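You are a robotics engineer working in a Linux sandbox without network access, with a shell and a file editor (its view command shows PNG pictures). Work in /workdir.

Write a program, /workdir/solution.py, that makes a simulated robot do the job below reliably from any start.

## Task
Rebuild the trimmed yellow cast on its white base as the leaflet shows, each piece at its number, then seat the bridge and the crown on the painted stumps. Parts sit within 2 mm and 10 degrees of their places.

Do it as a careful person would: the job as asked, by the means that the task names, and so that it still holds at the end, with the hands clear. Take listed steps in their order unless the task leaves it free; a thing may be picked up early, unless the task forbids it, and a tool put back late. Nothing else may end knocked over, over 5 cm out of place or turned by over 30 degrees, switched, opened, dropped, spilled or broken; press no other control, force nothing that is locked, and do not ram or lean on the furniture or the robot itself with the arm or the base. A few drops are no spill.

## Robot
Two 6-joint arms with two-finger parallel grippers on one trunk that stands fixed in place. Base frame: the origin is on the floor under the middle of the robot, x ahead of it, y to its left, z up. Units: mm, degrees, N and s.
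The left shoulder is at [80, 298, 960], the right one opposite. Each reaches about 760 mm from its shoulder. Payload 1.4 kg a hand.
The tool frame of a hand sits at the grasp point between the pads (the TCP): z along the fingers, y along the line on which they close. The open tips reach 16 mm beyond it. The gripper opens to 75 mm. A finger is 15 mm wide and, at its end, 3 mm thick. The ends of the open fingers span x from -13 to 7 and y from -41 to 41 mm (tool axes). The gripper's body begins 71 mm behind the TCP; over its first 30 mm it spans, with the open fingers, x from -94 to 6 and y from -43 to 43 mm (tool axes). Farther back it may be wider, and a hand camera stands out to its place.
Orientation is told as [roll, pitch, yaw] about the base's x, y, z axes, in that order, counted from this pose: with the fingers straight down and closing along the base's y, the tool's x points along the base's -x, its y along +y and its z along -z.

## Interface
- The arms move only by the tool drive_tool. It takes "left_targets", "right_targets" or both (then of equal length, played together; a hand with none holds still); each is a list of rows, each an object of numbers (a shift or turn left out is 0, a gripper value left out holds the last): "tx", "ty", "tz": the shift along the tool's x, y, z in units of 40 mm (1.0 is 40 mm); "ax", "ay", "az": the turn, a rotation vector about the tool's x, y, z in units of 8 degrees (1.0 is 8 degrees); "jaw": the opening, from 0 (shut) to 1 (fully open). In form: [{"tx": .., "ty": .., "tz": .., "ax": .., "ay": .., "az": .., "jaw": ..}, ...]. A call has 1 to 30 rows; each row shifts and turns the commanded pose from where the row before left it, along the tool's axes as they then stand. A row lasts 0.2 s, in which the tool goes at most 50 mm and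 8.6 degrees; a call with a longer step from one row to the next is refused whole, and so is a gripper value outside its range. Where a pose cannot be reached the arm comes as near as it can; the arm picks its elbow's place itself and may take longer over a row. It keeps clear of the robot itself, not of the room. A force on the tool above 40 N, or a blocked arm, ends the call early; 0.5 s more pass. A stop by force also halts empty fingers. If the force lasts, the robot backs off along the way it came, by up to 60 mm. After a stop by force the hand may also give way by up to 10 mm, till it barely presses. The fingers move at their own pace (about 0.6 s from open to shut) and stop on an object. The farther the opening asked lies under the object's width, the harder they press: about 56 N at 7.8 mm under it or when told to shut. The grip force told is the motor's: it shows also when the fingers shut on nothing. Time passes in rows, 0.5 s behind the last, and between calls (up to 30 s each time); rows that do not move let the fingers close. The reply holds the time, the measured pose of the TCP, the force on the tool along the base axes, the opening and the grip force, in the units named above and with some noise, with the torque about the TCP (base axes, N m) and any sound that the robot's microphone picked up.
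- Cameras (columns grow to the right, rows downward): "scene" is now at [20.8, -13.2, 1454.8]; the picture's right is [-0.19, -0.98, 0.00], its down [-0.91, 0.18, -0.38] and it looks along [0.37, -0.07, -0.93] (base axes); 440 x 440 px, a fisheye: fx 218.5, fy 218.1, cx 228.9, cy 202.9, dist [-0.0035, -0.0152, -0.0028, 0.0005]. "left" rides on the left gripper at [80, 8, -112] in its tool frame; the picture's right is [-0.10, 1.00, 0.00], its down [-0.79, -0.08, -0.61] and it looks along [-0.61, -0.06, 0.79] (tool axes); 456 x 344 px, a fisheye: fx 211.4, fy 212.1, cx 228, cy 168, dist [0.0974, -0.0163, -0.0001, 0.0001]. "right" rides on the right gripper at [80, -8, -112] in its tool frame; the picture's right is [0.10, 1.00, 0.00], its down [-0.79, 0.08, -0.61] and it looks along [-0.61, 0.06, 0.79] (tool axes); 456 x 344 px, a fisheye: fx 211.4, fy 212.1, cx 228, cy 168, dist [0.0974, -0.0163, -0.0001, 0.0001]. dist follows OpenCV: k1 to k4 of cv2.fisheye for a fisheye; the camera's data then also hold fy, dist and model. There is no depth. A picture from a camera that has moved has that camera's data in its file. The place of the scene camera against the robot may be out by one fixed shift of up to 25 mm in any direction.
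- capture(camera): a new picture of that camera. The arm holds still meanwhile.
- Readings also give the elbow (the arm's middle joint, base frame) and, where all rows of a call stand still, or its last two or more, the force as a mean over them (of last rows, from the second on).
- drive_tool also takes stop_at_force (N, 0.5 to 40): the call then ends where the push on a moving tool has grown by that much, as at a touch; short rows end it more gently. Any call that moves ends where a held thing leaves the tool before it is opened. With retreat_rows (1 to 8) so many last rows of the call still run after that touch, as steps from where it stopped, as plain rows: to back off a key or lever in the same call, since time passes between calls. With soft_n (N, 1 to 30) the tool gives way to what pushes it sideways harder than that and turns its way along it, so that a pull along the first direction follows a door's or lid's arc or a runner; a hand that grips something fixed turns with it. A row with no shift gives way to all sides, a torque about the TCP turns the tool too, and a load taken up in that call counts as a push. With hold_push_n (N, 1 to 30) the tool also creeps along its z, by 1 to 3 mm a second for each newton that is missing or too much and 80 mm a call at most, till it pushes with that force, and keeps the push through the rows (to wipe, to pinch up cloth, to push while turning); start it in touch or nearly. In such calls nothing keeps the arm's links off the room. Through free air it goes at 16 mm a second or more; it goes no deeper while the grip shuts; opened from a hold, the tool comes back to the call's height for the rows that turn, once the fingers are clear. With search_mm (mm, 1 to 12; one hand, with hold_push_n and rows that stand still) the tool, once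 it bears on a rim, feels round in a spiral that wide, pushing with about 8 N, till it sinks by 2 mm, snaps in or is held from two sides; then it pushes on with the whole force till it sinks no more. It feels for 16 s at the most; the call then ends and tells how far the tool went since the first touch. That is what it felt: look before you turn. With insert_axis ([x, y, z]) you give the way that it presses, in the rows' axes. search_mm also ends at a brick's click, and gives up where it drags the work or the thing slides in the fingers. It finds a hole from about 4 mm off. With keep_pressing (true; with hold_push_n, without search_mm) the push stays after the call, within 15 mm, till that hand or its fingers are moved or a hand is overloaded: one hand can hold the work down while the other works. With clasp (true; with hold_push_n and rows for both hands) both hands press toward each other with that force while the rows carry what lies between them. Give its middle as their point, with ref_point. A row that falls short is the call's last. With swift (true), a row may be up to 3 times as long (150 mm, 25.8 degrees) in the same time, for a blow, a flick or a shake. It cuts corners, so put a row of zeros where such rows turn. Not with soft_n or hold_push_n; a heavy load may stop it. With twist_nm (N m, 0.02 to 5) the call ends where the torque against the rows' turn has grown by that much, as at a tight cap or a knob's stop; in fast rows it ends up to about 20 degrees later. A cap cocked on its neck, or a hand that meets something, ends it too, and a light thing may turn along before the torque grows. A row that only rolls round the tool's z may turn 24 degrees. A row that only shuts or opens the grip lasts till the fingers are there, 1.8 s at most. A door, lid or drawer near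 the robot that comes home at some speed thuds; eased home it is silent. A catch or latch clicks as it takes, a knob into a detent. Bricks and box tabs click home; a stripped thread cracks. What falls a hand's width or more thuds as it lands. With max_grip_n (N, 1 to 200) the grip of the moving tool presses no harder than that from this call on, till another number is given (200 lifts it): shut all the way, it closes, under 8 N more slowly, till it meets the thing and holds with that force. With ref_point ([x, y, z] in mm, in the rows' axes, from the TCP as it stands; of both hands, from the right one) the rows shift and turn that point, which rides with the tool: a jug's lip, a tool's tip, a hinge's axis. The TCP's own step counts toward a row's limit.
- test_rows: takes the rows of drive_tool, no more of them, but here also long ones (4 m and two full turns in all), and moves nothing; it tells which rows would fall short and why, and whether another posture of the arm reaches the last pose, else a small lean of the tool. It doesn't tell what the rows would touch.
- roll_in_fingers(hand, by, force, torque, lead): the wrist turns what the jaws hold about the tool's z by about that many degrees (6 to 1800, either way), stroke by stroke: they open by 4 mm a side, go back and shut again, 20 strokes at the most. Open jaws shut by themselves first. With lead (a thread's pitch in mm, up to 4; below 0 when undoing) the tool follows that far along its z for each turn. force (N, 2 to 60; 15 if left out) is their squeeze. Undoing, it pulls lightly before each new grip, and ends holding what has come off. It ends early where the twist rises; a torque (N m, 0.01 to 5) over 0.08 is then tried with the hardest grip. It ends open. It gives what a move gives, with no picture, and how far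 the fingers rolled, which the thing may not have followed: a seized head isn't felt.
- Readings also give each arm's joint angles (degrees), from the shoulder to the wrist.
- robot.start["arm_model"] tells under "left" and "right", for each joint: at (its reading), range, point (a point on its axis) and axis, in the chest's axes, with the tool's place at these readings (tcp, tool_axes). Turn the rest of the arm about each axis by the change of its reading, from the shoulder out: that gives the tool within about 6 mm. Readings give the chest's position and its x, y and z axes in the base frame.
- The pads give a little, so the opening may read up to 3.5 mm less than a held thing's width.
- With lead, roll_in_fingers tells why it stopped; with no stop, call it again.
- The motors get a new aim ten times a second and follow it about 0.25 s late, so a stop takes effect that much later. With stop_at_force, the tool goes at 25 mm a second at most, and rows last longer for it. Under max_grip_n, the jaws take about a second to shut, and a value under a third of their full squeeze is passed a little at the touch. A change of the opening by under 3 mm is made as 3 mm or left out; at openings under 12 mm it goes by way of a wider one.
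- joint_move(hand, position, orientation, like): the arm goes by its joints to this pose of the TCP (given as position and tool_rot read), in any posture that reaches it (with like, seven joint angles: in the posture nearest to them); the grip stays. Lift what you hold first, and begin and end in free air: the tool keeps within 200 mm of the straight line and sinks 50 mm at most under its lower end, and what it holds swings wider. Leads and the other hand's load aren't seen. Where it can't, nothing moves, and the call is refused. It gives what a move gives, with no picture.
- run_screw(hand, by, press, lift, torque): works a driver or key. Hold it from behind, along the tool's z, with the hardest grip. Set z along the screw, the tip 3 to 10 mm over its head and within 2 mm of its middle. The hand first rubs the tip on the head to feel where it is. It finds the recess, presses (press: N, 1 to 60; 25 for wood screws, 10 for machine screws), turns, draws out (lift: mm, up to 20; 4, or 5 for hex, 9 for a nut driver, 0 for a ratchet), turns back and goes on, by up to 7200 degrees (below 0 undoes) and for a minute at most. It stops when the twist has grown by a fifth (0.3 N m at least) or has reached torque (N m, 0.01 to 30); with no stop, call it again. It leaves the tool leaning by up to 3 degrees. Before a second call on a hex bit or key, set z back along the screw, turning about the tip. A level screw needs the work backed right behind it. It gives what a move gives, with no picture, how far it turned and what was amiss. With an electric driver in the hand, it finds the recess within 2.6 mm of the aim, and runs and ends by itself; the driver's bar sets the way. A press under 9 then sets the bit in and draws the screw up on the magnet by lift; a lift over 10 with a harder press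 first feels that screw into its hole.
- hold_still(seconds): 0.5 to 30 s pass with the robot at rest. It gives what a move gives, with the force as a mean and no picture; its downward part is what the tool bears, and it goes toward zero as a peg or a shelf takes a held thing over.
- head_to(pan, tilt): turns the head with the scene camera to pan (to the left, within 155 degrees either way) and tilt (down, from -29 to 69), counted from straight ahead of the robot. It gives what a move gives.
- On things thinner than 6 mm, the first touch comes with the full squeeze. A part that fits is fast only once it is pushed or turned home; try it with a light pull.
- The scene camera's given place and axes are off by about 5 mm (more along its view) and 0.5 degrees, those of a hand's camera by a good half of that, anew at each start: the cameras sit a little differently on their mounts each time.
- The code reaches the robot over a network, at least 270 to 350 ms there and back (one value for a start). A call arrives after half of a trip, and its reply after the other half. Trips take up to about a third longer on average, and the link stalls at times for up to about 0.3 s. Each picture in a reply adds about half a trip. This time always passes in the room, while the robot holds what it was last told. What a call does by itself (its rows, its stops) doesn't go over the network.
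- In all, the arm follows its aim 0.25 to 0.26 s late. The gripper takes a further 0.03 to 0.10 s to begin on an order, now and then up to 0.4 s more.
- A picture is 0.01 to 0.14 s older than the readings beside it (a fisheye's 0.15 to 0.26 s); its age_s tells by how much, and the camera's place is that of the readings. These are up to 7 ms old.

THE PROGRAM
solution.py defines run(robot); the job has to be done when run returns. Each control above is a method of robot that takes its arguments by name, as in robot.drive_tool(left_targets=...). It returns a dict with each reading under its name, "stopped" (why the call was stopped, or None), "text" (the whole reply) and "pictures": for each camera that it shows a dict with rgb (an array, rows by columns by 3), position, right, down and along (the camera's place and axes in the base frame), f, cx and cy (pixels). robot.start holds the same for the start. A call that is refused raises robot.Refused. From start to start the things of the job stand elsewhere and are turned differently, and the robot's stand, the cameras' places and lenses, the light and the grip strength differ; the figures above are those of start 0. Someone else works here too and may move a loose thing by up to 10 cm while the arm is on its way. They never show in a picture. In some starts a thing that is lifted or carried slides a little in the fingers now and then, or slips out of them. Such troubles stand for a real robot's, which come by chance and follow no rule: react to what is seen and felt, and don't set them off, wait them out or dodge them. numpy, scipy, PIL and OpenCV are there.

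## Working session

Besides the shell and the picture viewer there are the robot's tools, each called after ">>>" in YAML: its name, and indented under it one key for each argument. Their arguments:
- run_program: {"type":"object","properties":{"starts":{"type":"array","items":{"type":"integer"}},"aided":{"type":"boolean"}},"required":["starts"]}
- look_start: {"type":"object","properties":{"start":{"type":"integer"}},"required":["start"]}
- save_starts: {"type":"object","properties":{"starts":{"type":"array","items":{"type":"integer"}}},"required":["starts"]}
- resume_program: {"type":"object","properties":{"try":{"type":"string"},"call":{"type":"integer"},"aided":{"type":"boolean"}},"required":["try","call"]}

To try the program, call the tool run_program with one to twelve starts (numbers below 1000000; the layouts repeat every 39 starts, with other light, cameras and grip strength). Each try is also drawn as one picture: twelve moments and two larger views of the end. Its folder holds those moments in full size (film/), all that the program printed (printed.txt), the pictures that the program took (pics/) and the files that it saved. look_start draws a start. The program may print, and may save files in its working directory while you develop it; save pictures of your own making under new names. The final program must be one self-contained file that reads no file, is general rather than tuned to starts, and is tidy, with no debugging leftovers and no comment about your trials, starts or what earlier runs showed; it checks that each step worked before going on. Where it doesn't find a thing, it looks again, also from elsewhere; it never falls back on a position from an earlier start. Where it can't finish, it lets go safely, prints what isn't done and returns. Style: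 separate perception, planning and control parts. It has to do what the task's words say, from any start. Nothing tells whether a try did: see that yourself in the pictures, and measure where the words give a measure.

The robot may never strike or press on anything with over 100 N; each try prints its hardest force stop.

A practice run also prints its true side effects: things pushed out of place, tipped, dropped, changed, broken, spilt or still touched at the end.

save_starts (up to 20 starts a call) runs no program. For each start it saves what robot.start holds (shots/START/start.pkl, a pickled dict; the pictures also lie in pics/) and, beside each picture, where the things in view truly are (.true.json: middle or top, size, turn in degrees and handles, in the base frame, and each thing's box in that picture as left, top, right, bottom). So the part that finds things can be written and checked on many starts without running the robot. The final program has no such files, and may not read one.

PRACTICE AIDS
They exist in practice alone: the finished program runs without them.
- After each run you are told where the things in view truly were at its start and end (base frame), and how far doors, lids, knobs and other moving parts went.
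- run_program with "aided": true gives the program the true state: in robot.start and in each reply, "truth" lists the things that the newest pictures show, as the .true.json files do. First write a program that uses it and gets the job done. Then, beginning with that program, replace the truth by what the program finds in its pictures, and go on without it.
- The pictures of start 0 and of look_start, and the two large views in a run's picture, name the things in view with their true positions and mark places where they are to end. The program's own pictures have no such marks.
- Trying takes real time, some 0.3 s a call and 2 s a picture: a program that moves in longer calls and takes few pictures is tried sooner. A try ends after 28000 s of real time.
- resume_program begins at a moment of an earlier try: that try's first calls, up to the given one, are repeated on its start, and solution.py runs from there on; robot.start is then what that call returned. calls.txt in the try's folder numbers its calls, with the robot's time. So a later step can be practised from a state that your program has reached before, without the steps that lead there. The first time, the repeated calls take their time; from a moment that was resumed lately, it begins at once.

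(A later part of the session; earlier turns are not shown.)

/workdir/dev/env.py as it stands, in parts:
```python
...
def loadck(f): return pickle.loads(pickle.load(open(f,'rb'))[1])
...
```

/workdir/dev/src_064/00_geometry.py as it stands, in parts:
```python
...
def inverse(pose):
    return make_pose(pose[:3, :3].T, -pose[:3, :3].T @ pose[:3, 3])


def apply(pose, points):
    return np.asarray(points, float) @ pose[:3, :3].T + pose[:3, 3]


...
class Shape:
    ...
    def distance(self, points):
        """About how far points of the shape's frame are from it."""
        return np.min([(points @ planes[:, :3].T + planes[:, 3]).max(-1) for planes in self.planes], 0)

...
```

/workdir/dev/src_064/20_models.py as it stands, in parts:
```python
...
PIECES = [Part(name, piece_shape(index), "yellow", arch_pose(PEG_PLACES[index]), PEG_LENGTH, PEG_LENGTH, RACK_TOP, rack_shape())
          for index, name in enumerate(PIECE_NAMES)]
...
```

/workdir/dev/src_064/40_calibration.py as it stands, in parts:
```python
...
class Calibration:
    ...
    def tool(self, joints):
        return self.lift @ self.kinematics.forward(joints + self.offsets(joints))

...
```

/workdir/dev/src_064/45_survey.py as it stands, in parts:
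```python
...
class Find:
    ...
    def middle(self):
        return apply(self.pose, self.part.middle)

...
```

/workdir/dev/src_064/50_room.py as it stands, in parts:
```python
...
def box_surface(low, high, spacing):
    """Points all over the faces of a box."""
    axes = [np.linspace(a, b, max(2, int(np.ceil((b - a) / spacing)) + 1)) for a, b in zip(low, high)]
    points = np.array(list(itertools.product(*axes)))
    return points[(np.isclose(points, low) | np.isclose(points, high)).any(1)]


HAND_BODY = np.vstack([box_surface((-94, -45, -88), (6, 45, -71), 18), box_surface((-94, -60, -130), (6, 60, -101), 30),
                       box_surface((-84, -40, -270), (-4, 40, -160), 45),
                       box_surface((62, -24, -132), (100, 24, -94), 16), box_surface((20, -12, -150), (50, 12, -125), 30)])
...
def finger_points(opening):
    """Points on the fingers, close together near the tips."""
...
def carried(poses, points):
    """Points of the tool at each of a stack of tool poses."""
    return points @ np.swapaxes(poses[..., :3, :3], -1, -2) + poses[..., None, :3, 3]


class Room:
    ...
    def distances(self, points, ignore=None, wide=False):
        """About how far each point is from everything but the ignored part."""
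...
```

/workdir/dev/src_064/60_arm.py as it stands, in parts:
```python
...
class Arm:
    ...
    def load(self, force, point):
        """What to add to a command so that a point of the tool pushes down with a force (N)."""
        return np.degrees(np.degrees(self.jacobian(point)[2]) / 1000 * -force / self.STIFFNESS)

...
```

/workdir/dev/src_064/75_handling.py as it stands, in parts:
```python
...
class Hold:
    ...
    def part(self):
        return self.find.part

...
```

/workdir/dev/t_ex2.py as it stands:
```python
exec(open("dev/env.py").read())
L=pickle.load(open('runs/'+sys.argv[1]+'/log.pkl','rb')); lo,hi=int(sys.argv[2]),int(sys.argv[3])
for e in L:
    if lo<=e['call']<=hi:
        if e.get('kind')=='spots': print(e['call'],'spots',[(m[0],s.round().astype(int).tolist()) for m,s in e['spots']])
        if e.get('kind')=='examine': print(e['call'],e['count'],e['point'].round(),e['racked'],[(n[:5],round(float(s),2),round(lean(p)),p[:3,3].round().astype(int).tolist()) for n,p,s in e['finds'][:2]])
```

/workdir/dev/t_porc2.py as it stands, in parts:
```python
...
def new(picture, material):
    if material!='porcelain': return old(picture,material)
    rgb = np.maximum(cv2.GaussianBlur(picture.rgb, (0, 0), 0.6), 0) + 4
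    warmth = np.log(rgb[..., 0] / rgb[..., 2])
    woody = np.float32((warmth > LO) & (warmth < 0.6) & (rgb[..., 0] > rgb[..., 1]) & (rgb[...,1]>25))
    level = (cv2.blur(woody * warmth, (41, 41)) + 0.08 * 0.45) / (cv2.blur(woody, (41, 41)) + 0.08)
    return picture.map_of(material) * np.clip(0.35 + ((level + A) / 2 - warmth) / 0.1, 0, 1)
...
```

```bash
cd /workdir && python dev/t_dump.py 067_start132 380 400 blue | cut -c1-170 | head -30; python dev/t_ex2.py 067_start132 279 398 | cut -c1-200 | head -40; cat src/50_room.py src/55_routes.py
```

```text
380 glide cmd [ 52.1  74.1  19.8 -52.3  -6.1 -10. ] got [ 51.9  73.7  20.  -52.4  -6.  -10.1]
382 glide cmd [-51.9 -73.8 -20.   52.4   5.9  10.1] got [-51.3 -73.6 -19.7  52.1   6.4  10. ]
383 glide cmd [ 34.9  71.6  19.6 -14.  -46.3 -73.3] got [ 34.9  71.2  20.  -14.2 -45.9 -73. ]
385 glide cmd [-13.5   0.9  11.3 -10.   14.6 170.9] got [-12.9   2.4  11.7 -12.6  13.9 170.2]
386 glide cmd [ 0.2  0.2 -0.7  0.5  0.3  0.2] got [ 0.1 -0.  -0.1  0.3  0.1  0.1]
388 sight tip [333.  -42.6 769.5] seen [336.5 -39.8 740.8] ([335.0, -42.0, 743.0], -27.0, 90)
389 glide cmd [-0.3  3.1 -1.7 -2.  -0.  -0.4] got [-0.2  2.3 -1.1 -1.4  0.1 -0.1]
390 sight tip [338.  -40.5 760.5] seen [336.7 -39.8 741.2] ([335.0, -42.0, 743.0], -27.0, 90)
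391 glide cmd [-0.5  3.   0.9 -3.2 -0.  -0.5] got [-0.3  1.8  0.3 -2.  -0.3 -0.2]
392 glide cmd [-0.3  1.5 -0.1 -1.5  0.5 -0.1] got [-0.1  0.2 -0.1 -0.  -0.5 -0.1]
392 lower 1.8 -0.0
393 sight tip [335.8 -40.3 750.8] seen [335.1 -38.9 744.3] ([335.0, -42.0, 743.0], -27.0, 90)
394 glide cmd [-0.1 -0.9  0.2  0.4 -0.  -0.2] got [-0.1 -0.2 -0.1  0.2 -0.  -0.2]
395 sight tip [336.6 -40.3 752.5] seen [335.5 -39.1 743.9] ([335.0, -42.0, 743.0], -27.0, 90)
396 nudge cmd [ 0.  -0.1 -0.1  0.   0.9 -1.8] got [ 0.   0.  -0.1  0.1  0.3 -1.2]
397 sight tip [336.1 -41.2 751.8] seen [335.5 -39.2 743.6] ([335.0, -42.0, 743.0], -27.0, 90)
398 set_fingers cmd [-0.1 -0.1 -0.1 -0.   0.1 -0.3] got [-0.1 -0.1 -0.   0.1 -0.3 -0.3]
400 glide cmd [-0.  -8.3 -1.4  8.7  0.   0. ] got [ 0.  -7.6 -0.9  8.2 -0.1 -0. ]
292 spots [('y', [334, -45, 746]), ('y', [382, 45, 757]), ('y', [385, -141, 757]), ('y', [376, 60, 757]), ('y', [397, -153, 746]), ('p', [385, 27, 766]), ('p', [391, -147, 744])]
294 0 [334. -45. 746.] False [('blue ', 0.44, 90, [332, -47, 743]), ('blue ', 0.43, 123, [333, -48, 751])]
296 spots [('y', [502, 21, 746]), ('y', [586, 54, 757]), ('y', [556, -132, 757]), ('y', [568, -144, 757]), ('y', [574, -24, 757]), ('y', [334, -48, 746]), ('y', [382, 45, 757]), ('y', [385, -141, 757]
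298 0 [502.  21. 746.] False []
300 0 [586.  54. 757.] False []
302 0 [574. -24. 757.] False []
304 0 [334. -48. 746.] False [('molar', 0.58, 90, [331, -49, 745]), ('green', 0.55, 120, [336, -46, 751])]
307 1 [333. -44. 745.] False [('blue ', 0.69, 90, [332, -45, 743]), ('blue ', 0.61, 90, [333, -48, 747])]
309 0 [ 583. -198.  746.] False []
311 0 [ 550. -111.  746.] False []
313 0 [ 583. -150.  757.] False [('short', 0.7, 90, [572, -141, 767]), ('short', 0.66, 90, [584, -138, 752])]
315 1 [ 567. -143.  767.] True [('long ', 1.01, 0, [556, -132, 755]), ('molar', 1.0, 0, [564, -139, 755])]
318 2 [ 557. -130.  761.] True [('long ', 1.14, 0, [557, -136, 755]), ('molar', 0.89, 0, [562, -137, 755])]
320 0 [ 397. -156.  746.] False []
322 0 [ 577. -183.  757.] False []
324 0 [379.  78. 746.] False []
376 spots [('y', [562, -138, 757]), ('y', [499, 21, 746]), ('y', [385, 42, 757]), ('y', [550, -126, 757]), ('y', [373, 54, 757]), ('y', [334, -42, 746]), ('y', [385, -141, 757]), ('y', [469, -81, 757]
378 0 [334. -42. 746.] False [('blue ', 0.94, 90, [334, -43, 743]), ('blue ', 0.9, 90, [334, -43, 743])]
381 1 [336. -40. 743.] False [('blue ', 0.69, 90, [334, -44, 743]), ('molar', 0.51, 90, [336, -44, 745])]
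384 1 [336. -40. 743.] False [('blue ', 1.04, 90, [334, -43, 743]), ('blue ', 0.73, 89, [334, -43, 745])]


# ======================================================================================
# Planning: what stands in the way.
# ======================================================================================

def box_surface(low, high, spacing):
    """Points all over the faces of a box."""
    axes = [np.linspace(a, b, max(2, int(np.ceil((b - a) / spacing)) + 1)) for a, b in zip(low, high)]
    points = np.array(list(itertools.product(*axes)))
    return points[(np.isclose(points, low) | np.isclose(points, high)).any(1)]


HAND_BODY = np.vstack([box_surface((-94, -45, -88), (6, 45, -71), 18), box_surface((-94, -60, -130), (6, 60, -101), 30),
                       box_surface((-84, -40, -270), (-4, 40, -160), 45),
                       box_surface((62, -24, -132), (100, 24, -94), 16), box_surface((20, -12, -150), (50, 12, -125), 30)])
HAND_CORNERS = HAND_BODY[ConvexHull(HAND_BODY).vertices]


def finger_points(opening):
    """Points on the fingers, close together near the tips."""
    z = np.array([16, 13, 10, 6, 1, -5, -12, -21, -32, -45, -58.0])
    cuts = np.array(FINGER_CUTS)[::-1]
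    back, inner, outer = (np.interp(z, cuts[:, 0], cuts[:, k]) for k in (1, 2, 3))
    x = np.linspace(back, FINGER_FRONT + 0.5, 6)
    return np.vstack([np.stack(np.broadcast_arrays(x, side * (opening / 2 + y), z), -1).reshape(-1, 3)
                      for side in (-1, 1) for y in (inner, outer)])


def carried(poses, points):
    """Points of the tool at each of a stack of tool poses."""
    return points @ np.swapaxes(poses[..., :3, :3], -1, -2) + poses[..., None, :3, 3]


class Room:
    """The bench, the leaflet with the wall behind it, the base, the parts, the other clutter and the robot's trunk."""

    def __init__(self):
        self.leaflet, self.leaflet_doubt = None, 40.0
        self.base = None
        self.loose, self.last_seen = {}, {}
        self.seated = []
        self.survey = Survey()
        self.heights = self.wide_heights = np.full(GRID.shape[:2], CLUTTER)
        self.open_bench = np.zeros(GRID.shape[:2], bool)

    def lose(self, part, pose):
        """Notes that a part is no longer known to lie anywhere, and the pose that it last had."""
        self.loose.pop(part, None)
        self.last_seen[part] = pose

    def map_heights(self, unknown=()):
        """Takes over the survey's heights, less the known parts; the unknown spots count as tall."""
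        heights, racks = self.survey.heights(), self.survey.racks()
        self.open_bench = self.survey.bench()
        for find in self.loose.values():
            outline = cv2.convexHull(np.c_[cell_of(apply(find.pose, find.part.hull))][:, ::-1].astype(np.int32))
            under = cv2.dilate(cv2.fillConvexPoly(np.zeros(heights.shape, np.uint8), outline, 1), disc(2)) > 0
            self.survey.cleared[under] = np.where(racks[under] | find.racked, RACK_TOP, 0)
        heights = np.minimum(heights, self.survey.cleared)
        self.open_bench |= self.survey.cleared == 0
        for spot in unknown:
            under = np.linalg.norm(GRID[..., :2] - spot[:2], axis=2) < 20
            heights[under] = np.maximum(heights[under], 36)
            self.open_bench &= ~under
        heights[self.from_rim(GRID) < 4] = 0
        heights[self.from_leaflet(GRID + [0, 0, 10]) + self.leaflet_doubt < 3] = 0
        heights = ndimage.grey_opening(np.float32(heights), 2)
        self.heights, self.wide_heights = cv2.dilate(heights, disc(1)), cv2.dilate(heights, disc(5))

    def bodies(self, ignore=None):
        """The shapes and poses of the parts, but for one."""
        return ([(find.part.shape, find.pose) for find in self.loose.values() if find.part is not ignore]
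                + [(part.shape, self.base @ part.seat) for part in self.seated if part is not ignore])

    def from_leaflet(self, points):
        x, y, z = np.moveaxis(apply(inverse(self.leaflet), points), -1, 0)
        slope = np.radians(LEAFLET_LEAN)
        face = (z - 7.5) * np.sin(slope) - y * np.cos(slope)
        board = np.maximum.reduce([np.abs(x) - LEAFLET_WIDTH / 2, face, -y - 3, z - 7.5 - LEAFLET_LENGTH * np.cos(slope)])
        return np.minimum(board, LEAFLET_DEPTH - 20 - y) - self.leaflet_doubt

    def from_rim(self, points):
        """How far points are outside the base, as seen from above."""
        return np.linalg.norm(points[..., :2] - self.base[:2, 3], axis=-1) - 51

    def from_base(self, points):
        """The base's table overhangs its foot."""
        outside, z = self.from_rim(points), points[..., 2] - self.base[2, 3]
        return np.maximum(z, np.minimum(outside + 7, np.maximum(outside, -20 - z)))

    @staticmethod
    def from_trunk(points):
        return np.maximum(points[..., 0] - 165, points[..., 2] - 920)

    def distances(self, points, ignore=None, wide=False):
        """About how far each point is from everything but the ignored part."""
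        heights = self.wide_heights if wide else self.heights
        distance = np.minimum.reduce([points[..., 2] - BENCH - heights[cell_of(points)],
                                      self.from_leaflet(points), self.from_base(points), self.from_trunk(points)])
        low = points[..., 2] < BENCH + BASE_HEIGHT + 45
        points, nearest = points[low], distance[low]
        for shape, pose in self.bodies(ignore):
            near = ((points - pose[:3, 3]) ** 2).sum(-1) < 48 ** 2
            if near.any():
                nearest[near] = np.minimum(nearest[near], shape.distance(apply(inverse(pose), points[near])))
        distance[low] = nearest
        return distance

    def hidden(self, point, eyes, ignore=None, near=16):
        """How deep things may reach into the lines of sight from some eyes to a point, but for those near it."""
        points = point + np.multiply.outer(np.arange(near, 100, 6.0), unit(eyes - point))
        return np.clip(-self.distances(points, ignore).min(0), 0, 15)

    def clearance(self, poses, opening, ignore=None, load=None):
        """For tool poses: the room left to the hand's body, and to its fingers and their load."""
        fingers = finger_points(opening) if load is None else np.vstack([finger_points(opening), load])
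        return [self.distances(carried(poses, points), ignore, wide).min(-1) for points, wide in ((HAND_BODY, True), (fingers, False))]


# ======================================================================================
# Planning: routes, and places to look from.
# ======================================================================================

def upright_tool(yaw, pitch, roll=0.0):
    """A stack of tool poses at the origin, turned from fingers-down by angles in degrees."""
    yaw, pitch, roll = np.radians(np.broadcast_arrays(yaw, pitch, roll))
    poses = np.tile(np.eye(4), yaw.shape + (1, 1))
    poses[..., :3, :3] = rotations(2, yaw) @ rotations(1, pitch) @ rotations(0, roll) @ FINGERS_DOWN[:3, :3]
    return poses


def viewpoints(calibration, room, target, distances, aims, opening, slack=20.0):
    """The reachable, clear tool poses that show the target at those distances and aims.

    An aim is the angle from the tool's z toward the fingers, as seen from the camera.
    Returns their joints, and the cameras' places.
    """
    outward = np.degrees(np.arctan2(*(target - calibration.kinematics.root)[1::-1]))
    yaw, pitch, roll, distance, aim = (a.ravel() for a in np.meshgrid(
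        outward + np.arange(-110, 111, 20), np.arange(-66, 13, 11), (-22, 0, 22), distances, np.radians(aims)))
    poses = upright_tool(yaw, pitch, roll)
    in_tool = calibration.mount[:3, 3] + distance[:, None] * np.c_[-np.sin(aim), 0 * aim, np.cos(aim)]
    poses[:, :3, 3] = target - np.einsum("nij,nj->ni", poses[:, :3, :3], in_tool)
    joints = calibration.joints_for(poses)
    keep = (calibration.kinematics.margin(joints) > 5) & (poses[:, 2, 3] > BENCH + 54)
    poses, joints = poses[keep], joints[keep]
    keep = np.minimum(*room.clearance(poses, opening)) > slack
    return joints[keep], (poses[keep] @ calibration.mount)[:, :3, 3]


def posture_toward(calibration, room, target, distances, cost, slack):
    """The posture that shows a target from near by and from the side that costs least, or None, and its cost."""
    joints, cameras = viewpoints(calibration, room, target, distances, (5, 14), 0, slack)
    if not len(joints):
        return None, np.inf
    costs = (cost(unit(cameras - target)) + np.linalg.norm(cameras - target, axis=1) / 250
             + np.abs(joints[:, 4:] - [90, 0]).sum(1) / 1200 + 0.15 * room.hidden(target, cameras, near=34))
    return joints[costs.argmin()], costs.min()


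def calibration_posture(calibration, room, opening, tried, near):
    """A posture that shows the base: from afar a plain one, from near the one that is most unlike the others."""
    target = room.base[:3, 3]
    for distances in ((115, 150), (150, 190), (190, 240))[0 if near else 1:]:
        joints, cameras = viewpoints(calibration, room, target, distances, (10, 16), opening, 15 if near else 35)
        steep = unit(cameras - target)[:, 2]
        joints, steep = joints[steep > 0.6], steep[steep > 0.6]
        if len(joints) > 20:
            break
    if not len(joints):
        raise Trouble("an arm cannot look at the base")
    weights = [2, 1, 1, 1.5, 1.5, 1]
    unlike = np.min([np.linalg.norm((joints - other) * weights, axis=1) for other in tried or [0]], 0)
    plain = 100 * steep - np.abs(joints[:, 4:] - [90, 0]).sum(1)
    return joints[np.argmax(unlike if near else np.minimum(unlike, 40) * 3 + plain)]


def route(calibration, room, start, goal, opening, load=None):
    """Waypoints of joints from start to goal that keep clear of the room, or None."""
    ends = calibration.tool(np.array([start, goal]))
    needed = np.minimum(15.0, np.minimum(*room.clearance(ends, opening, load=load)) - 1.5)
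    lifts = [(0, 0), (22, 0), (45, 0), (80, 20), (130, 60), (60, 80), (190, 120)]

    def lowest(poses):
        return carried(poses, finger_points(opening) if load is None else load)[..., 2].min(-1)

    def raised(pose, rise, back):
        away, outward = -room.leaflet[:3, 1] * back + [0, 0, rise], unit((pose[:3, 3] - calibration.kinematics.root) * [1, 1, 0])
        for drawn_in in (0, 25, 50, 90):
            joints = calibration.joints_for(shift(*away - drawn_in * outward) @ pose)
            if calibration.kinematics.margin(joints) > 0:
                break
        return joints

    def stretch(a, b, straight):
        joints = np.linspace(a, b, int(np.abs(b - a).max() / 2.5) + 2)
        if straight:
            poses = calibration.tool(joints)
            poses[:, :3, 3] = np.linspace(poses[0, :3, 3], poses[-1, :3, 3], len(poses))
            joints = calibration.joints_for(poses)
        return joints[1:]

    for widening, (first, last) in itertools.product((0.15, 0.02), sorted(itertools.product(lifts, lifts), key=np.sum)):
        up, over = raised(ends[0], *first), raised(ends[1], *last)
        for straight in (True, False) if load is not None else (False, True):
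            path = np.vstack([stretch(start, up, False), stretch(up, over, straight), stretch(over, goal, False)])
            if calibration.kinematics.margin(path).min() < min(0, calibration.kinematics.margin(np.array([start, goal])).min()) - 1:
                continue
            poses = calibration.tool(path)
            from_ends = np.linalg.norm(poses[:, None, :3, 3] - ends[:, :3, 3], axis=2)
            aside = np.linalg.norm(poses[:, None, :2, 3] - ends[:, :2, 3], axis=2)
            if (lowest(poses) < np.minimum((lowest(ends) - 2 + 0.3 * aside).min(1), BENCH + 44)).any():
                continue
            if (np.minimum(*room.clearance(poses, opening, load=load)) > np.minimum(needed + widening * from_ends, 20).min(1)).all():
                return path
    return None
```

```bash
cd /workdir && python - <<'E'
from PIL import Image, ImageDraw
import glob,os
fs=[f for f in glob.glob('runs/067_start128/pics/*.png') if 984<=int(os.path.basename(f).split('_')[0])<=1030]
fs.sort(key=lambda f:int(os.path.basename(f).split('_')[0])); fs=fs[:15]
M=Image.new('RGB',(5*320,3*242))
for k,f in enumerate(fs):
    im=Image.open(f).rotate(180).resize((320,242)); ImageDraw.Draw(im).text((3,3),os.path.basename(f),fill=(255,255,0)); M.paste(im,(k%5*320,k//5*242))
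M.save('dev/a.png')
E
```

```text
(no output)
```

View /workdir/dev/a.png

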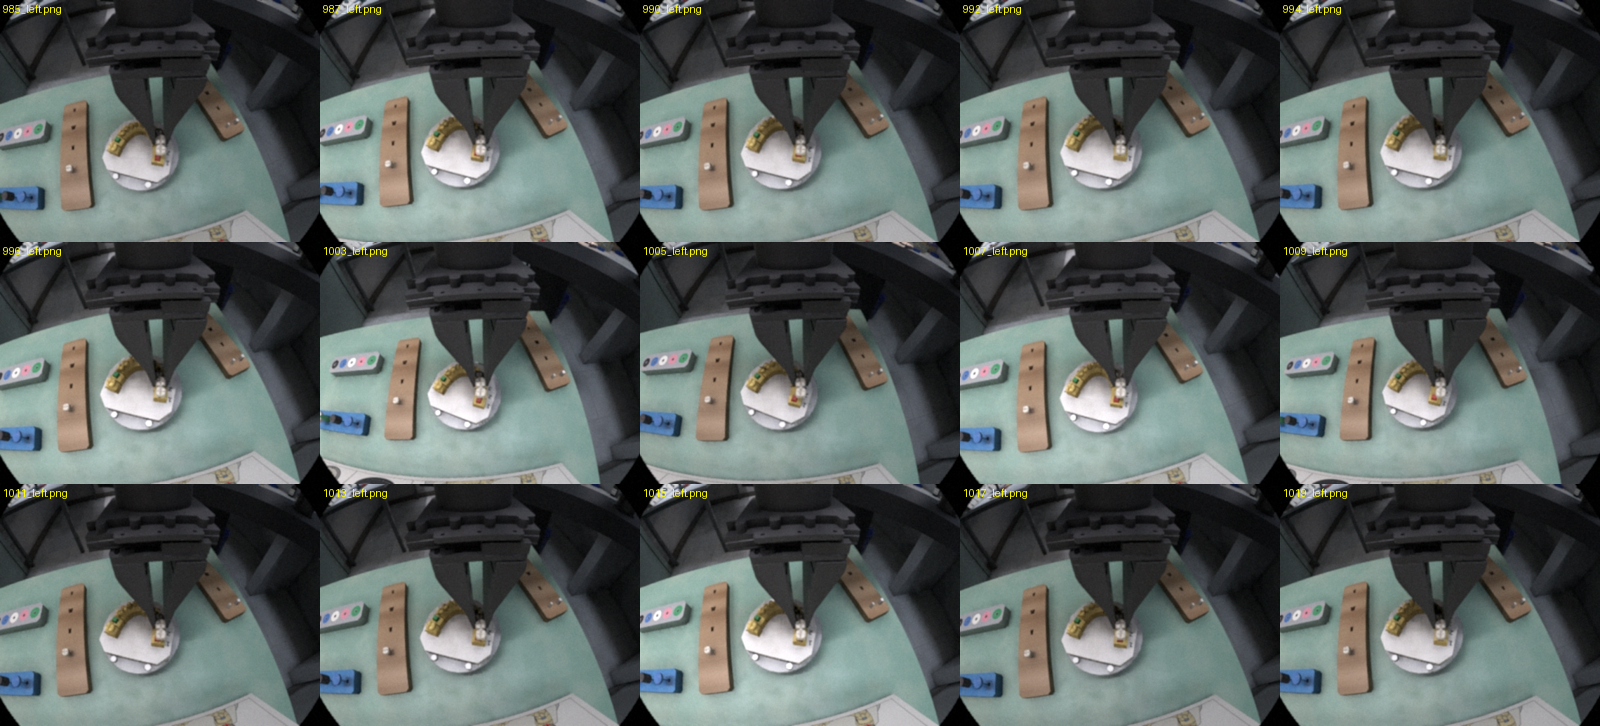

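```bash
cd /workdir && cat > dev/t_pics.py <<'E'
from PIL import Image, ImageDraw
import glob,os,sys
d='runs/'+sys.argv[1]; lo,hi=int(sys.argv[2]),int(sys.argv[3])
fs=sorted(glob.glob(d+'/pics/*.png'),key=lambda f:int(os.path.basename(f).split('_')[0]))[3:]
calls=[int(l.split()[0]) for l in open(d+'/calls.txt') if 'capture' in l]
print(len(fs),len(calls))
sel=[(c,f) for c,f in zip(calls,fs) if lo<=c<=hi][:15]
M=Image.new('RGB',(5*320,((len(sel)+4)//5)*242))
for k,(c,f) in enumerate(sel):
    im=Image.open(f).rotate(180).resize((320,242)); ImageDraw.Draw(im).text((3,3),'%d %s'%(c,os.path.basename(f)),fill=(255,255,0)); M.paste(im,(k%5*320,k//5*242))
M.save('dev/a.png')
E
python dev/t_pics.py 067_start128 985 1022
```

```text
422 422
```

View /workdir/dev/a.png

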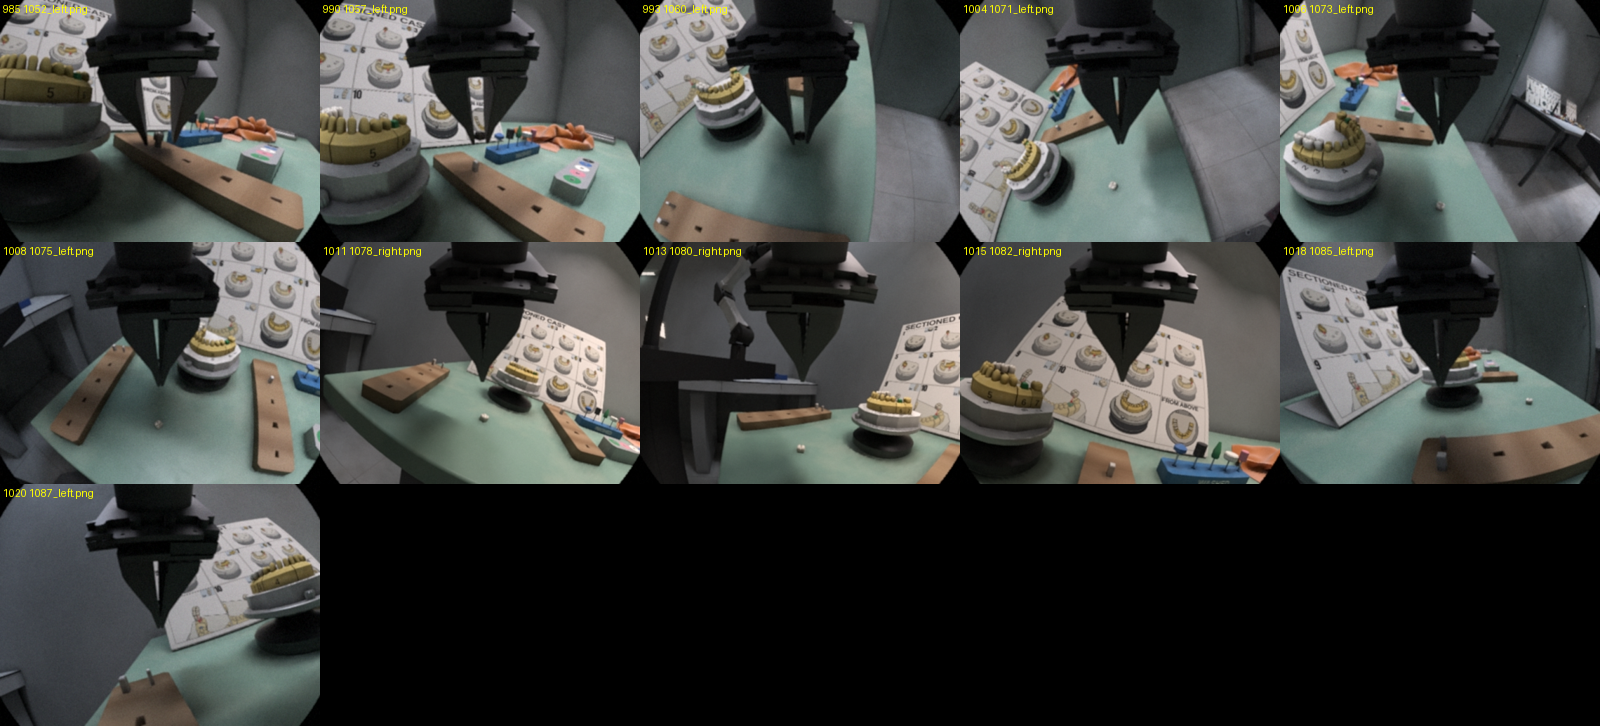

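```bash
cd /workdir && python dev/t_ex2.py 067_start128 997 1080 | cut -c1-170 | head -40; python dev/t_pics.py 067_start128 1044 1082
```

```text
1013 spots []
1013 spots [('y', [478, 216, 757]), ('y', [412, 237, 746]), ('y', [358, 183, 757]), ('y', [397, 222, 757]), ('y', [385, 210, 757]), ('y', [640, -75, 746]), ('y', [424, 24
1015 0 [646.  21. 766.] False []
1018 0 [436. 195. 766.] False [('crown', 1.0, 96, [444, 185, 746]), ('crown', 1.0, 96, [444, 185, 746])]
1020 1 [447. 187. 745.] False [('crown', 0.76, 95, [446, 188, 760]), ('crown', 0.75, 95, [446, 188, 760])]
1023 2 [444. 191. 760.] False [('crown', 0.81, 90, [432, 194, 760]), ('crown', 0.8, 90, [432, 194, 760])]
1026 3 [435. 195. 760.] False [('crown', 0.77, 105, [427, 197, 761]), ('crown', 0.76, 105, [427, 197, 761])]
1028 0 [445. 180. 766.] False [('crown', 0.96, 0, [467, 174, 740]), ('crown', 0.96, 84, [447, 181, 760])]
1030 1 [467. 174. 744.] False []
1033 1 [467. 174. 744.] False []
1035 0 [655.  69. 744.] False []
1037 0 [424. 207. 766.] False [('crown', 0.95, 91, [429, 193, 760]), ('crown', 0.94, 91, [429, 193, 760])]
1039 1 [431. 196. 760.] False []
1042 1 [431. 196. 760.] False []
1044 0 [664.  33. 766.] False []
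1046 0 [676.  45. 766.] False []
1048 0 [640.   6. 766.] False []
1050 0 [421. 189. 766.] False [('crown', 0.95, 110, [429, 192, 761]), ('crown', 0.94, 110, [429, 192, 761])]
1052 1 [432. 194. 760.] False []
1055 1 [432. 194. 760.] False []
1057 0 [628.  39. 744.] False []
1059 0 [385. 156. 766.] False []
1061 0 [643.  57. 744.] True [('crown', 0.81, 0, [621, 68, 762]), ('crown', 0.8, 0, [621, 68, 762])]
1063 1 [621.  68. 766.] False []
1065 0 [628.  -6. 766.] False []
1067 0 [670.  60. 766.] False []
1070 0 [706.  48. 744.] False [('crown', 0.36, 96, [710, 57, 760]), ('crown', 0.36, 101, [712, 58, 761])]
1072 0 [370. 165. 766.] False []
1074 0 [562. -75. 766.] False []
1076 0 [577. -60. 766.] False []
1078 0 [613.  24. 744.] False []
422 422
```

View /workdir/dev/a.png

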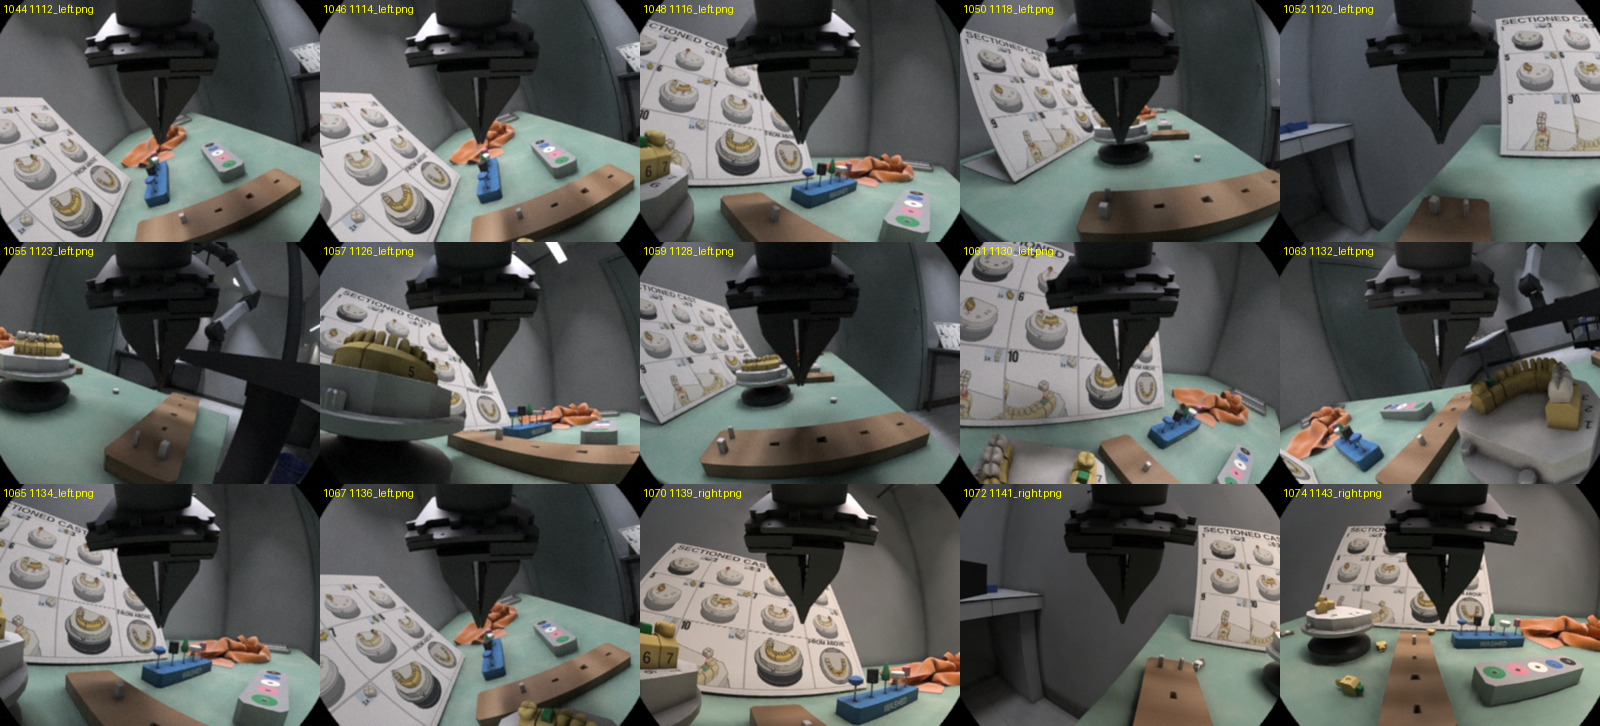

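```bash
cd /workdir && ls runs/067_start128/*.pkl runs/067_start132/*.pkl | tr '\n' ' '; cat > dev/t_hit.py <<'E'
exec(open("dev/env.py").read())
d='runs/'+sys.argv[1]; w,=loadck(d+'/ck_%s.pkl'%sys.argv[2]); lo,hi=int(sys.argv[3]),int(sys.argv[4]); room=w.room
extra=np.array([float(x) for x in sys.argv[5:8]]) if len(sys.argv)>5 else None
print('base',room.base[:3,3],[ (p.name[:4],f.middle.round()) for p,f in room.loose.items()])
for e in pickle.load(open(d+'/log.pkl','rb')):
    if e['kind']=='send' and lo<=e['call']<=hi:
        a=[a for a in w.arms if a.hand==e['hand']][0]; C=np.vstack([e['commands'],e['now']]); Q=np.vstack([np.linspace(x,y,5) for x,y in zip(C,C[1:])]); T=a.calibration.tool(Q)
        P=carried(T,HAND_BODY); F=carried(T,finger_points(0))
        if extra is None:
            room.heights=room.wide_heights=0*room.heights; D=room.distances(P); k=np.unravel_index(D.argmin(),D.shape)
            print(e['call'],e['hand'],len(C),'body %.1f'%D.min(),'at row',k[0]/5,P[k].round(),HAND_BODY[k[1]].round(),'fingers %.1f'%room.distances(F).min(),'ends',D[0].min().round(1),D[-1].min().round(1))
        else:
            D=np.linalg.norm(P-extra,axis=-1); k=np.unravel_index(D.argmin(),D.shape); print(e['call'],e['hand'],'%.1f'%D.min(),k[0]/5,len(C),P[k].round(),HAND_BODY[k[1]].round(),'lowest',P[-1][P[-1][:,2].argmin()].round())
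E
python dev/t_hit.py 067_start128 8 1050 1078 | cut -c1-170; python dev/t_hit.py 067_start132 2 383 400 386 -140 760 | cut -c1-400
```

```text
runs/067_start128/ck_0.pkl runs/067_start128/ck_1.pkl runs/067_start128/ck_2.pkl runs/067_start128/ck_3.pkl runs/067_start128/ck_4.pkl runs/067_start128/ck_5.pkl runs/067_start128/ck_6.pkl runs/067_start128/ck_7.pkl runs/067_start128/ck_8.pkl runs/067_start128/log.pkl runs/067_start132/ck_0.pkl runs/067_start132/ck_1.pkl runs/067_start132/ck_2.pkl runs/067_start132/ck_3.pkl runs/067_start132/ck_4.pkl runs/067_start132/ck_5.pkl runs/067_start132/log.pkl base [563.04  98.13 794.  ] [('crow', array([647.,  22., 766.]))]
1051 left 24 body 51.2 at row 18.8 [439. 113. 791.] [100. -24. -94.] fingers 37.4 ends 64.3 57.1
1053 left 32 body 58.5 at row 0.0 [396. 125. 798.] [100.  24. -94.] fingers 44.5 ends 58.5 62.9
1054 left 7 body 42.5 at row 1.8 [470. 267. 782.] [100.  24. -94.] fingers 40.2 ends 61.5 49.2
1056 left 29 body 12.0 at row 23.8 [553.  90. 826.] [  6.  45. -71.] fingers 9.6 ends 50.0 12.7
1058 left 16 body 13.1 at row 0.2 [516.  54. 801.] [ 62.  24. -94.] fingers 16.3 ends 13.9 63.5
1060 left 16 body 47.7 at row 10.8 [515.  78. 842.] [100.  24. -94.] fingers 19.1 ends 64.2 58.9
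1062 left 25 body 18.9 at row 21.8 [587. 159. 813.] [ 87. -24. -94.] fingers 17.7 ends 51.3 23.4
1064 left 26 body 15.7 at row 2.6 [573. 149. 824.] [ 87. -24. -94.] fingers 18.3 ends 18.9 28.9
1066 left 15 body 19.0 at row 9.8 [525. 101. 832.] [100. -24. -94.] fingers 46.5 ends 27.4 48.2
1068 left 24 body 46.4 at row 0.0 [527. 100. 840.] [100. -24. -94.] fingers 53.5 ends 46.4 292.7
1069 right 27 body 12.1 at row 21.8 [553.  36. 802.] [ 75.  24. -94.] fingers 43.3 ends 321.2 18.3
1071 right 17 body 16.0 at row 0.0 [553.  32. 805.] [ 75.  24. -94.] fingers 32.9 ends 16.0 66.1
1073 right 18 body 59.5 at row 12.8 [ 508. -135.  799.] [100. -24. -94.] fingers 43.8 ends 68.1 69.5
1075 right 8 body 59.2 at row 2.8 [551.  -8. 853.] [  6.  45. -71.] fingers 32.8 ends 68.1 68.7
1077 right 11 body 24.2 at row 5.8 [520. -27. 764.] [100. -24. -94.] fingers 15.8 ends 63.2 35.8
base [431.92 -61.52 794.  ] [('mola', array([500.,  21., 745.])), ('long', array([ 557., -135.,  761.])), ('shor', array([382.,  46., 761.])), ('blue', array([304.,  39., 754.])), ('gree', array([ 387., -141.,  754.])), ('brid', array([437.,  98., 766.])), ('crow', array([612., -84., 766.]))]
383 right 36.8 19.8 25 [ 373. -124.  791.] [100.  -8. -94.] lowest [ 346. -139.  798.]
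385 right 36.1 29.8 32 [ 389. -153.  793.] [-94.  27. -71.] lowest [ 322. -173.  790.]
386 right 36.1 0.6 5 [ 389. -153.  793.] [-94.  27. -71.] lowest [ 321. -173.  790.]
389 right 30.5 4.4 8 [ 381. -157.  785.] [-94.   9. -71.] lowest [ 326. -173.  781.]
391 right 19.4 5.8 10 [ 386. -142.  779.] [-77.  27. -71.] lowest [ 325. -173.  771.]
392 right 20.4 4.2 8 [ 390. -142.  780.] [-77.  27. -71.] lowest [ 325. -173.  770.]
394 right 23.2 0.0 7 [ 395. -154.  776.] [-94.  27. -71.] lowest [ 326. -173.  771.]
396 right 25.4 0.0 7 [ 394. -153.  780.] [-94.  27. -71.] lowest [ 327. -173.  771.]
398 right 26.4 7.8 9 [ 395. -152.  781.] [-94.  27. -71.] lowest [ 327. -173.  772.]
400 right 27.2 0.0 12 [ 379. -157.  780.] [-94.   9. -71.] lowest [ 328. -173.  814.]
```

```bash
cd /workdir && grep -n "FINGER_CUTS =" -B3 -A4 src/20_models.py | cut -c1-170; python - <<'E'
exec(open("dev/env.py").read())
d='runs/067_start132'; w,=loadck(d+'/ck_2.pkl'); room=w.room; G=room.loose[PIECES[5]]; print('top',apply(G.pose,G.part.hull)[:,2].max())
for e in pickle.load(open(d+'/log.pkl','rb')):
    if e['kind']=='send' and 385<=e['call']<=394:
        a=w.arms[1]; T=a.calibration.tool(np.vstack([e['commands'][-2],e['now']]))
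        for t in T:
            out=[]
            for pts in (HAND_BODY,finger_points(37.),box_surface((-94,-43,-101),(6,43,-71),3)):
                D=G.part.shape.distance(apply(inverse(G.pose)@t,pts)); out.append((D.min().round(1),pts[D.argmin()].round()))
            print(e['call'],out,'tilt',np.degrees(np.arcsin(t[2,:2])).round(), 'die top in tool',apply(inverse(t),[386,-140,768]).round())
E
python dev/t_pics.py 067_start132 376 400
```

```text
232-# Cuts through a finger: z, the x of its back edge, and from the closing plane the y of the inner
233-# and outer face at its front edge and of the inner face at its back edge.
234-FINGER_FRONT = 6.0
235:FINGER_CUTS = ((15.4, -6.7, 0.0, 2.55, 0.0), (-11.7, -32.0, 1.2, 7.44, 1.2), (-38.0, -64.0, 3.0, 18.4, 5.0), (-60.0, -90.0, 4.0, 24.0, 6.0))
236-# The corners of a finger's inner face, and the point between the pads that a grip is steered by.
237-PAD_CORNERS = np.array([(6.5, 0, 16), (-5.5, 0, 16), (-32, 0, -11.7), (-64, 0, -38), (6.5, 0, -38)])
238-PAD_MIDDLE = np.array([0.0, 0.0, 12.0])
239-
top 767.6999999999999
385 [(np.float64(35.5), array([-94.,  -9., -71.])), (np.float64(26.2), array([-72.,  22., -45.])), (np.float64(35.3), array([-94.,  -7., -71.]))] tilt [29.  6.] die top in tool [-95.  23. -28.]
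385 [(np.float64(28.6), array([-94.,   9., -71.])), (np.float64(18.3), array([-72.,  22., -45.])), (np.float64(27.3), array([-94.,  -1., -71.]))] tilt [29.  7.] die top in tool [-97.  23. -38.]
386 [(np.float64(29.5), array([-94.,   9., -71.])), (np.float64(19.5), array([-72.,  22., -45.])), (np.float64(27.9), array([-94.,  -4., -71.]))] tilt [29.  7.] die top in tool [-98.  20. -38.]
386 [(np.float64(28.6), array([-94.,   9., -71.])), (np.float64(18.3), array([-72.,  22., -45.])), (np.float64(27.6), array([-94.,  -1., -71.]))] tilt [29.  7.] die top in tool [-97.  23. -38.]
389 [(np.float64(17.1), array([-94.,   9., -71.])), (np.float64(10.8), array([-88.,  22., -58.])), (np.float64(16.1), array([-94.,   1., -71.]))] tilt [29.  8.] die top in tool [-90.  16. -48.]
389 [(np.float64(19.8), array([-94.,   9., -71.])), (np.float64(13.3), array([-88.,  22., -58.])), (np.float64(18.9), array([-94.,   1., -71.]))] tilt [29.  7.] die top in tool [-91.  19. -46.]
391 [(np.float64(11.6), array([-77.,  27., -71.])), (np.float64(-0.0), array([-88.,  22., -58.])), (np.float64(7.2), array([-85.,  22., -71.]))] tilt [29.  7.] die top in tool [-81.  26. -60.]
391 [(np.float64(11.7), array([-94.,  27., -71.])), (np.float64(3.0), array([-88.,  22., -58.])), (np.float64(11.4), array([-91.,  13., -71.]))] tilt [29.  7.] die top in tool [-86.  22. -54.]
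392 [(np.float64(12.2), array([-77.,  27., -71.])), (np.float64(0.6), array([-88.,  22., -58.])), (np.float64(7.7), array([-85.,  19., -71.]))] tilt [29.  7.] die top in tool [-80.  22. -60.]
392 [(np.float64(11.2), array([-94.,  27., -71.])), (np.float64(2.1), array([-88.,  22., -58.])), (np.float64(10.8), array([-91.,  16., -71.]))] tilt [30.  7.] die top in tool [-86.  22. -55.]
394 [(np.float64(14.9), array([-94.,   9., -71.])), (np.float64(6.8), array([-88.,  22., -58.])), (np.float64(14.0), array([-94.,  16., -71.]))] tilt [30.  7.] die top in tool [-88.  21. -51.]
394 [(np.float64(12.2), array([-94.,  27., -71.])), (np.float64(3.7), array([-88.,  22., -58.])), (np.float64(11.9), array([-91.,  10., -71.]))] tilt [30.  7.] die top in tool [-87.  21. -54.]
455 455
```

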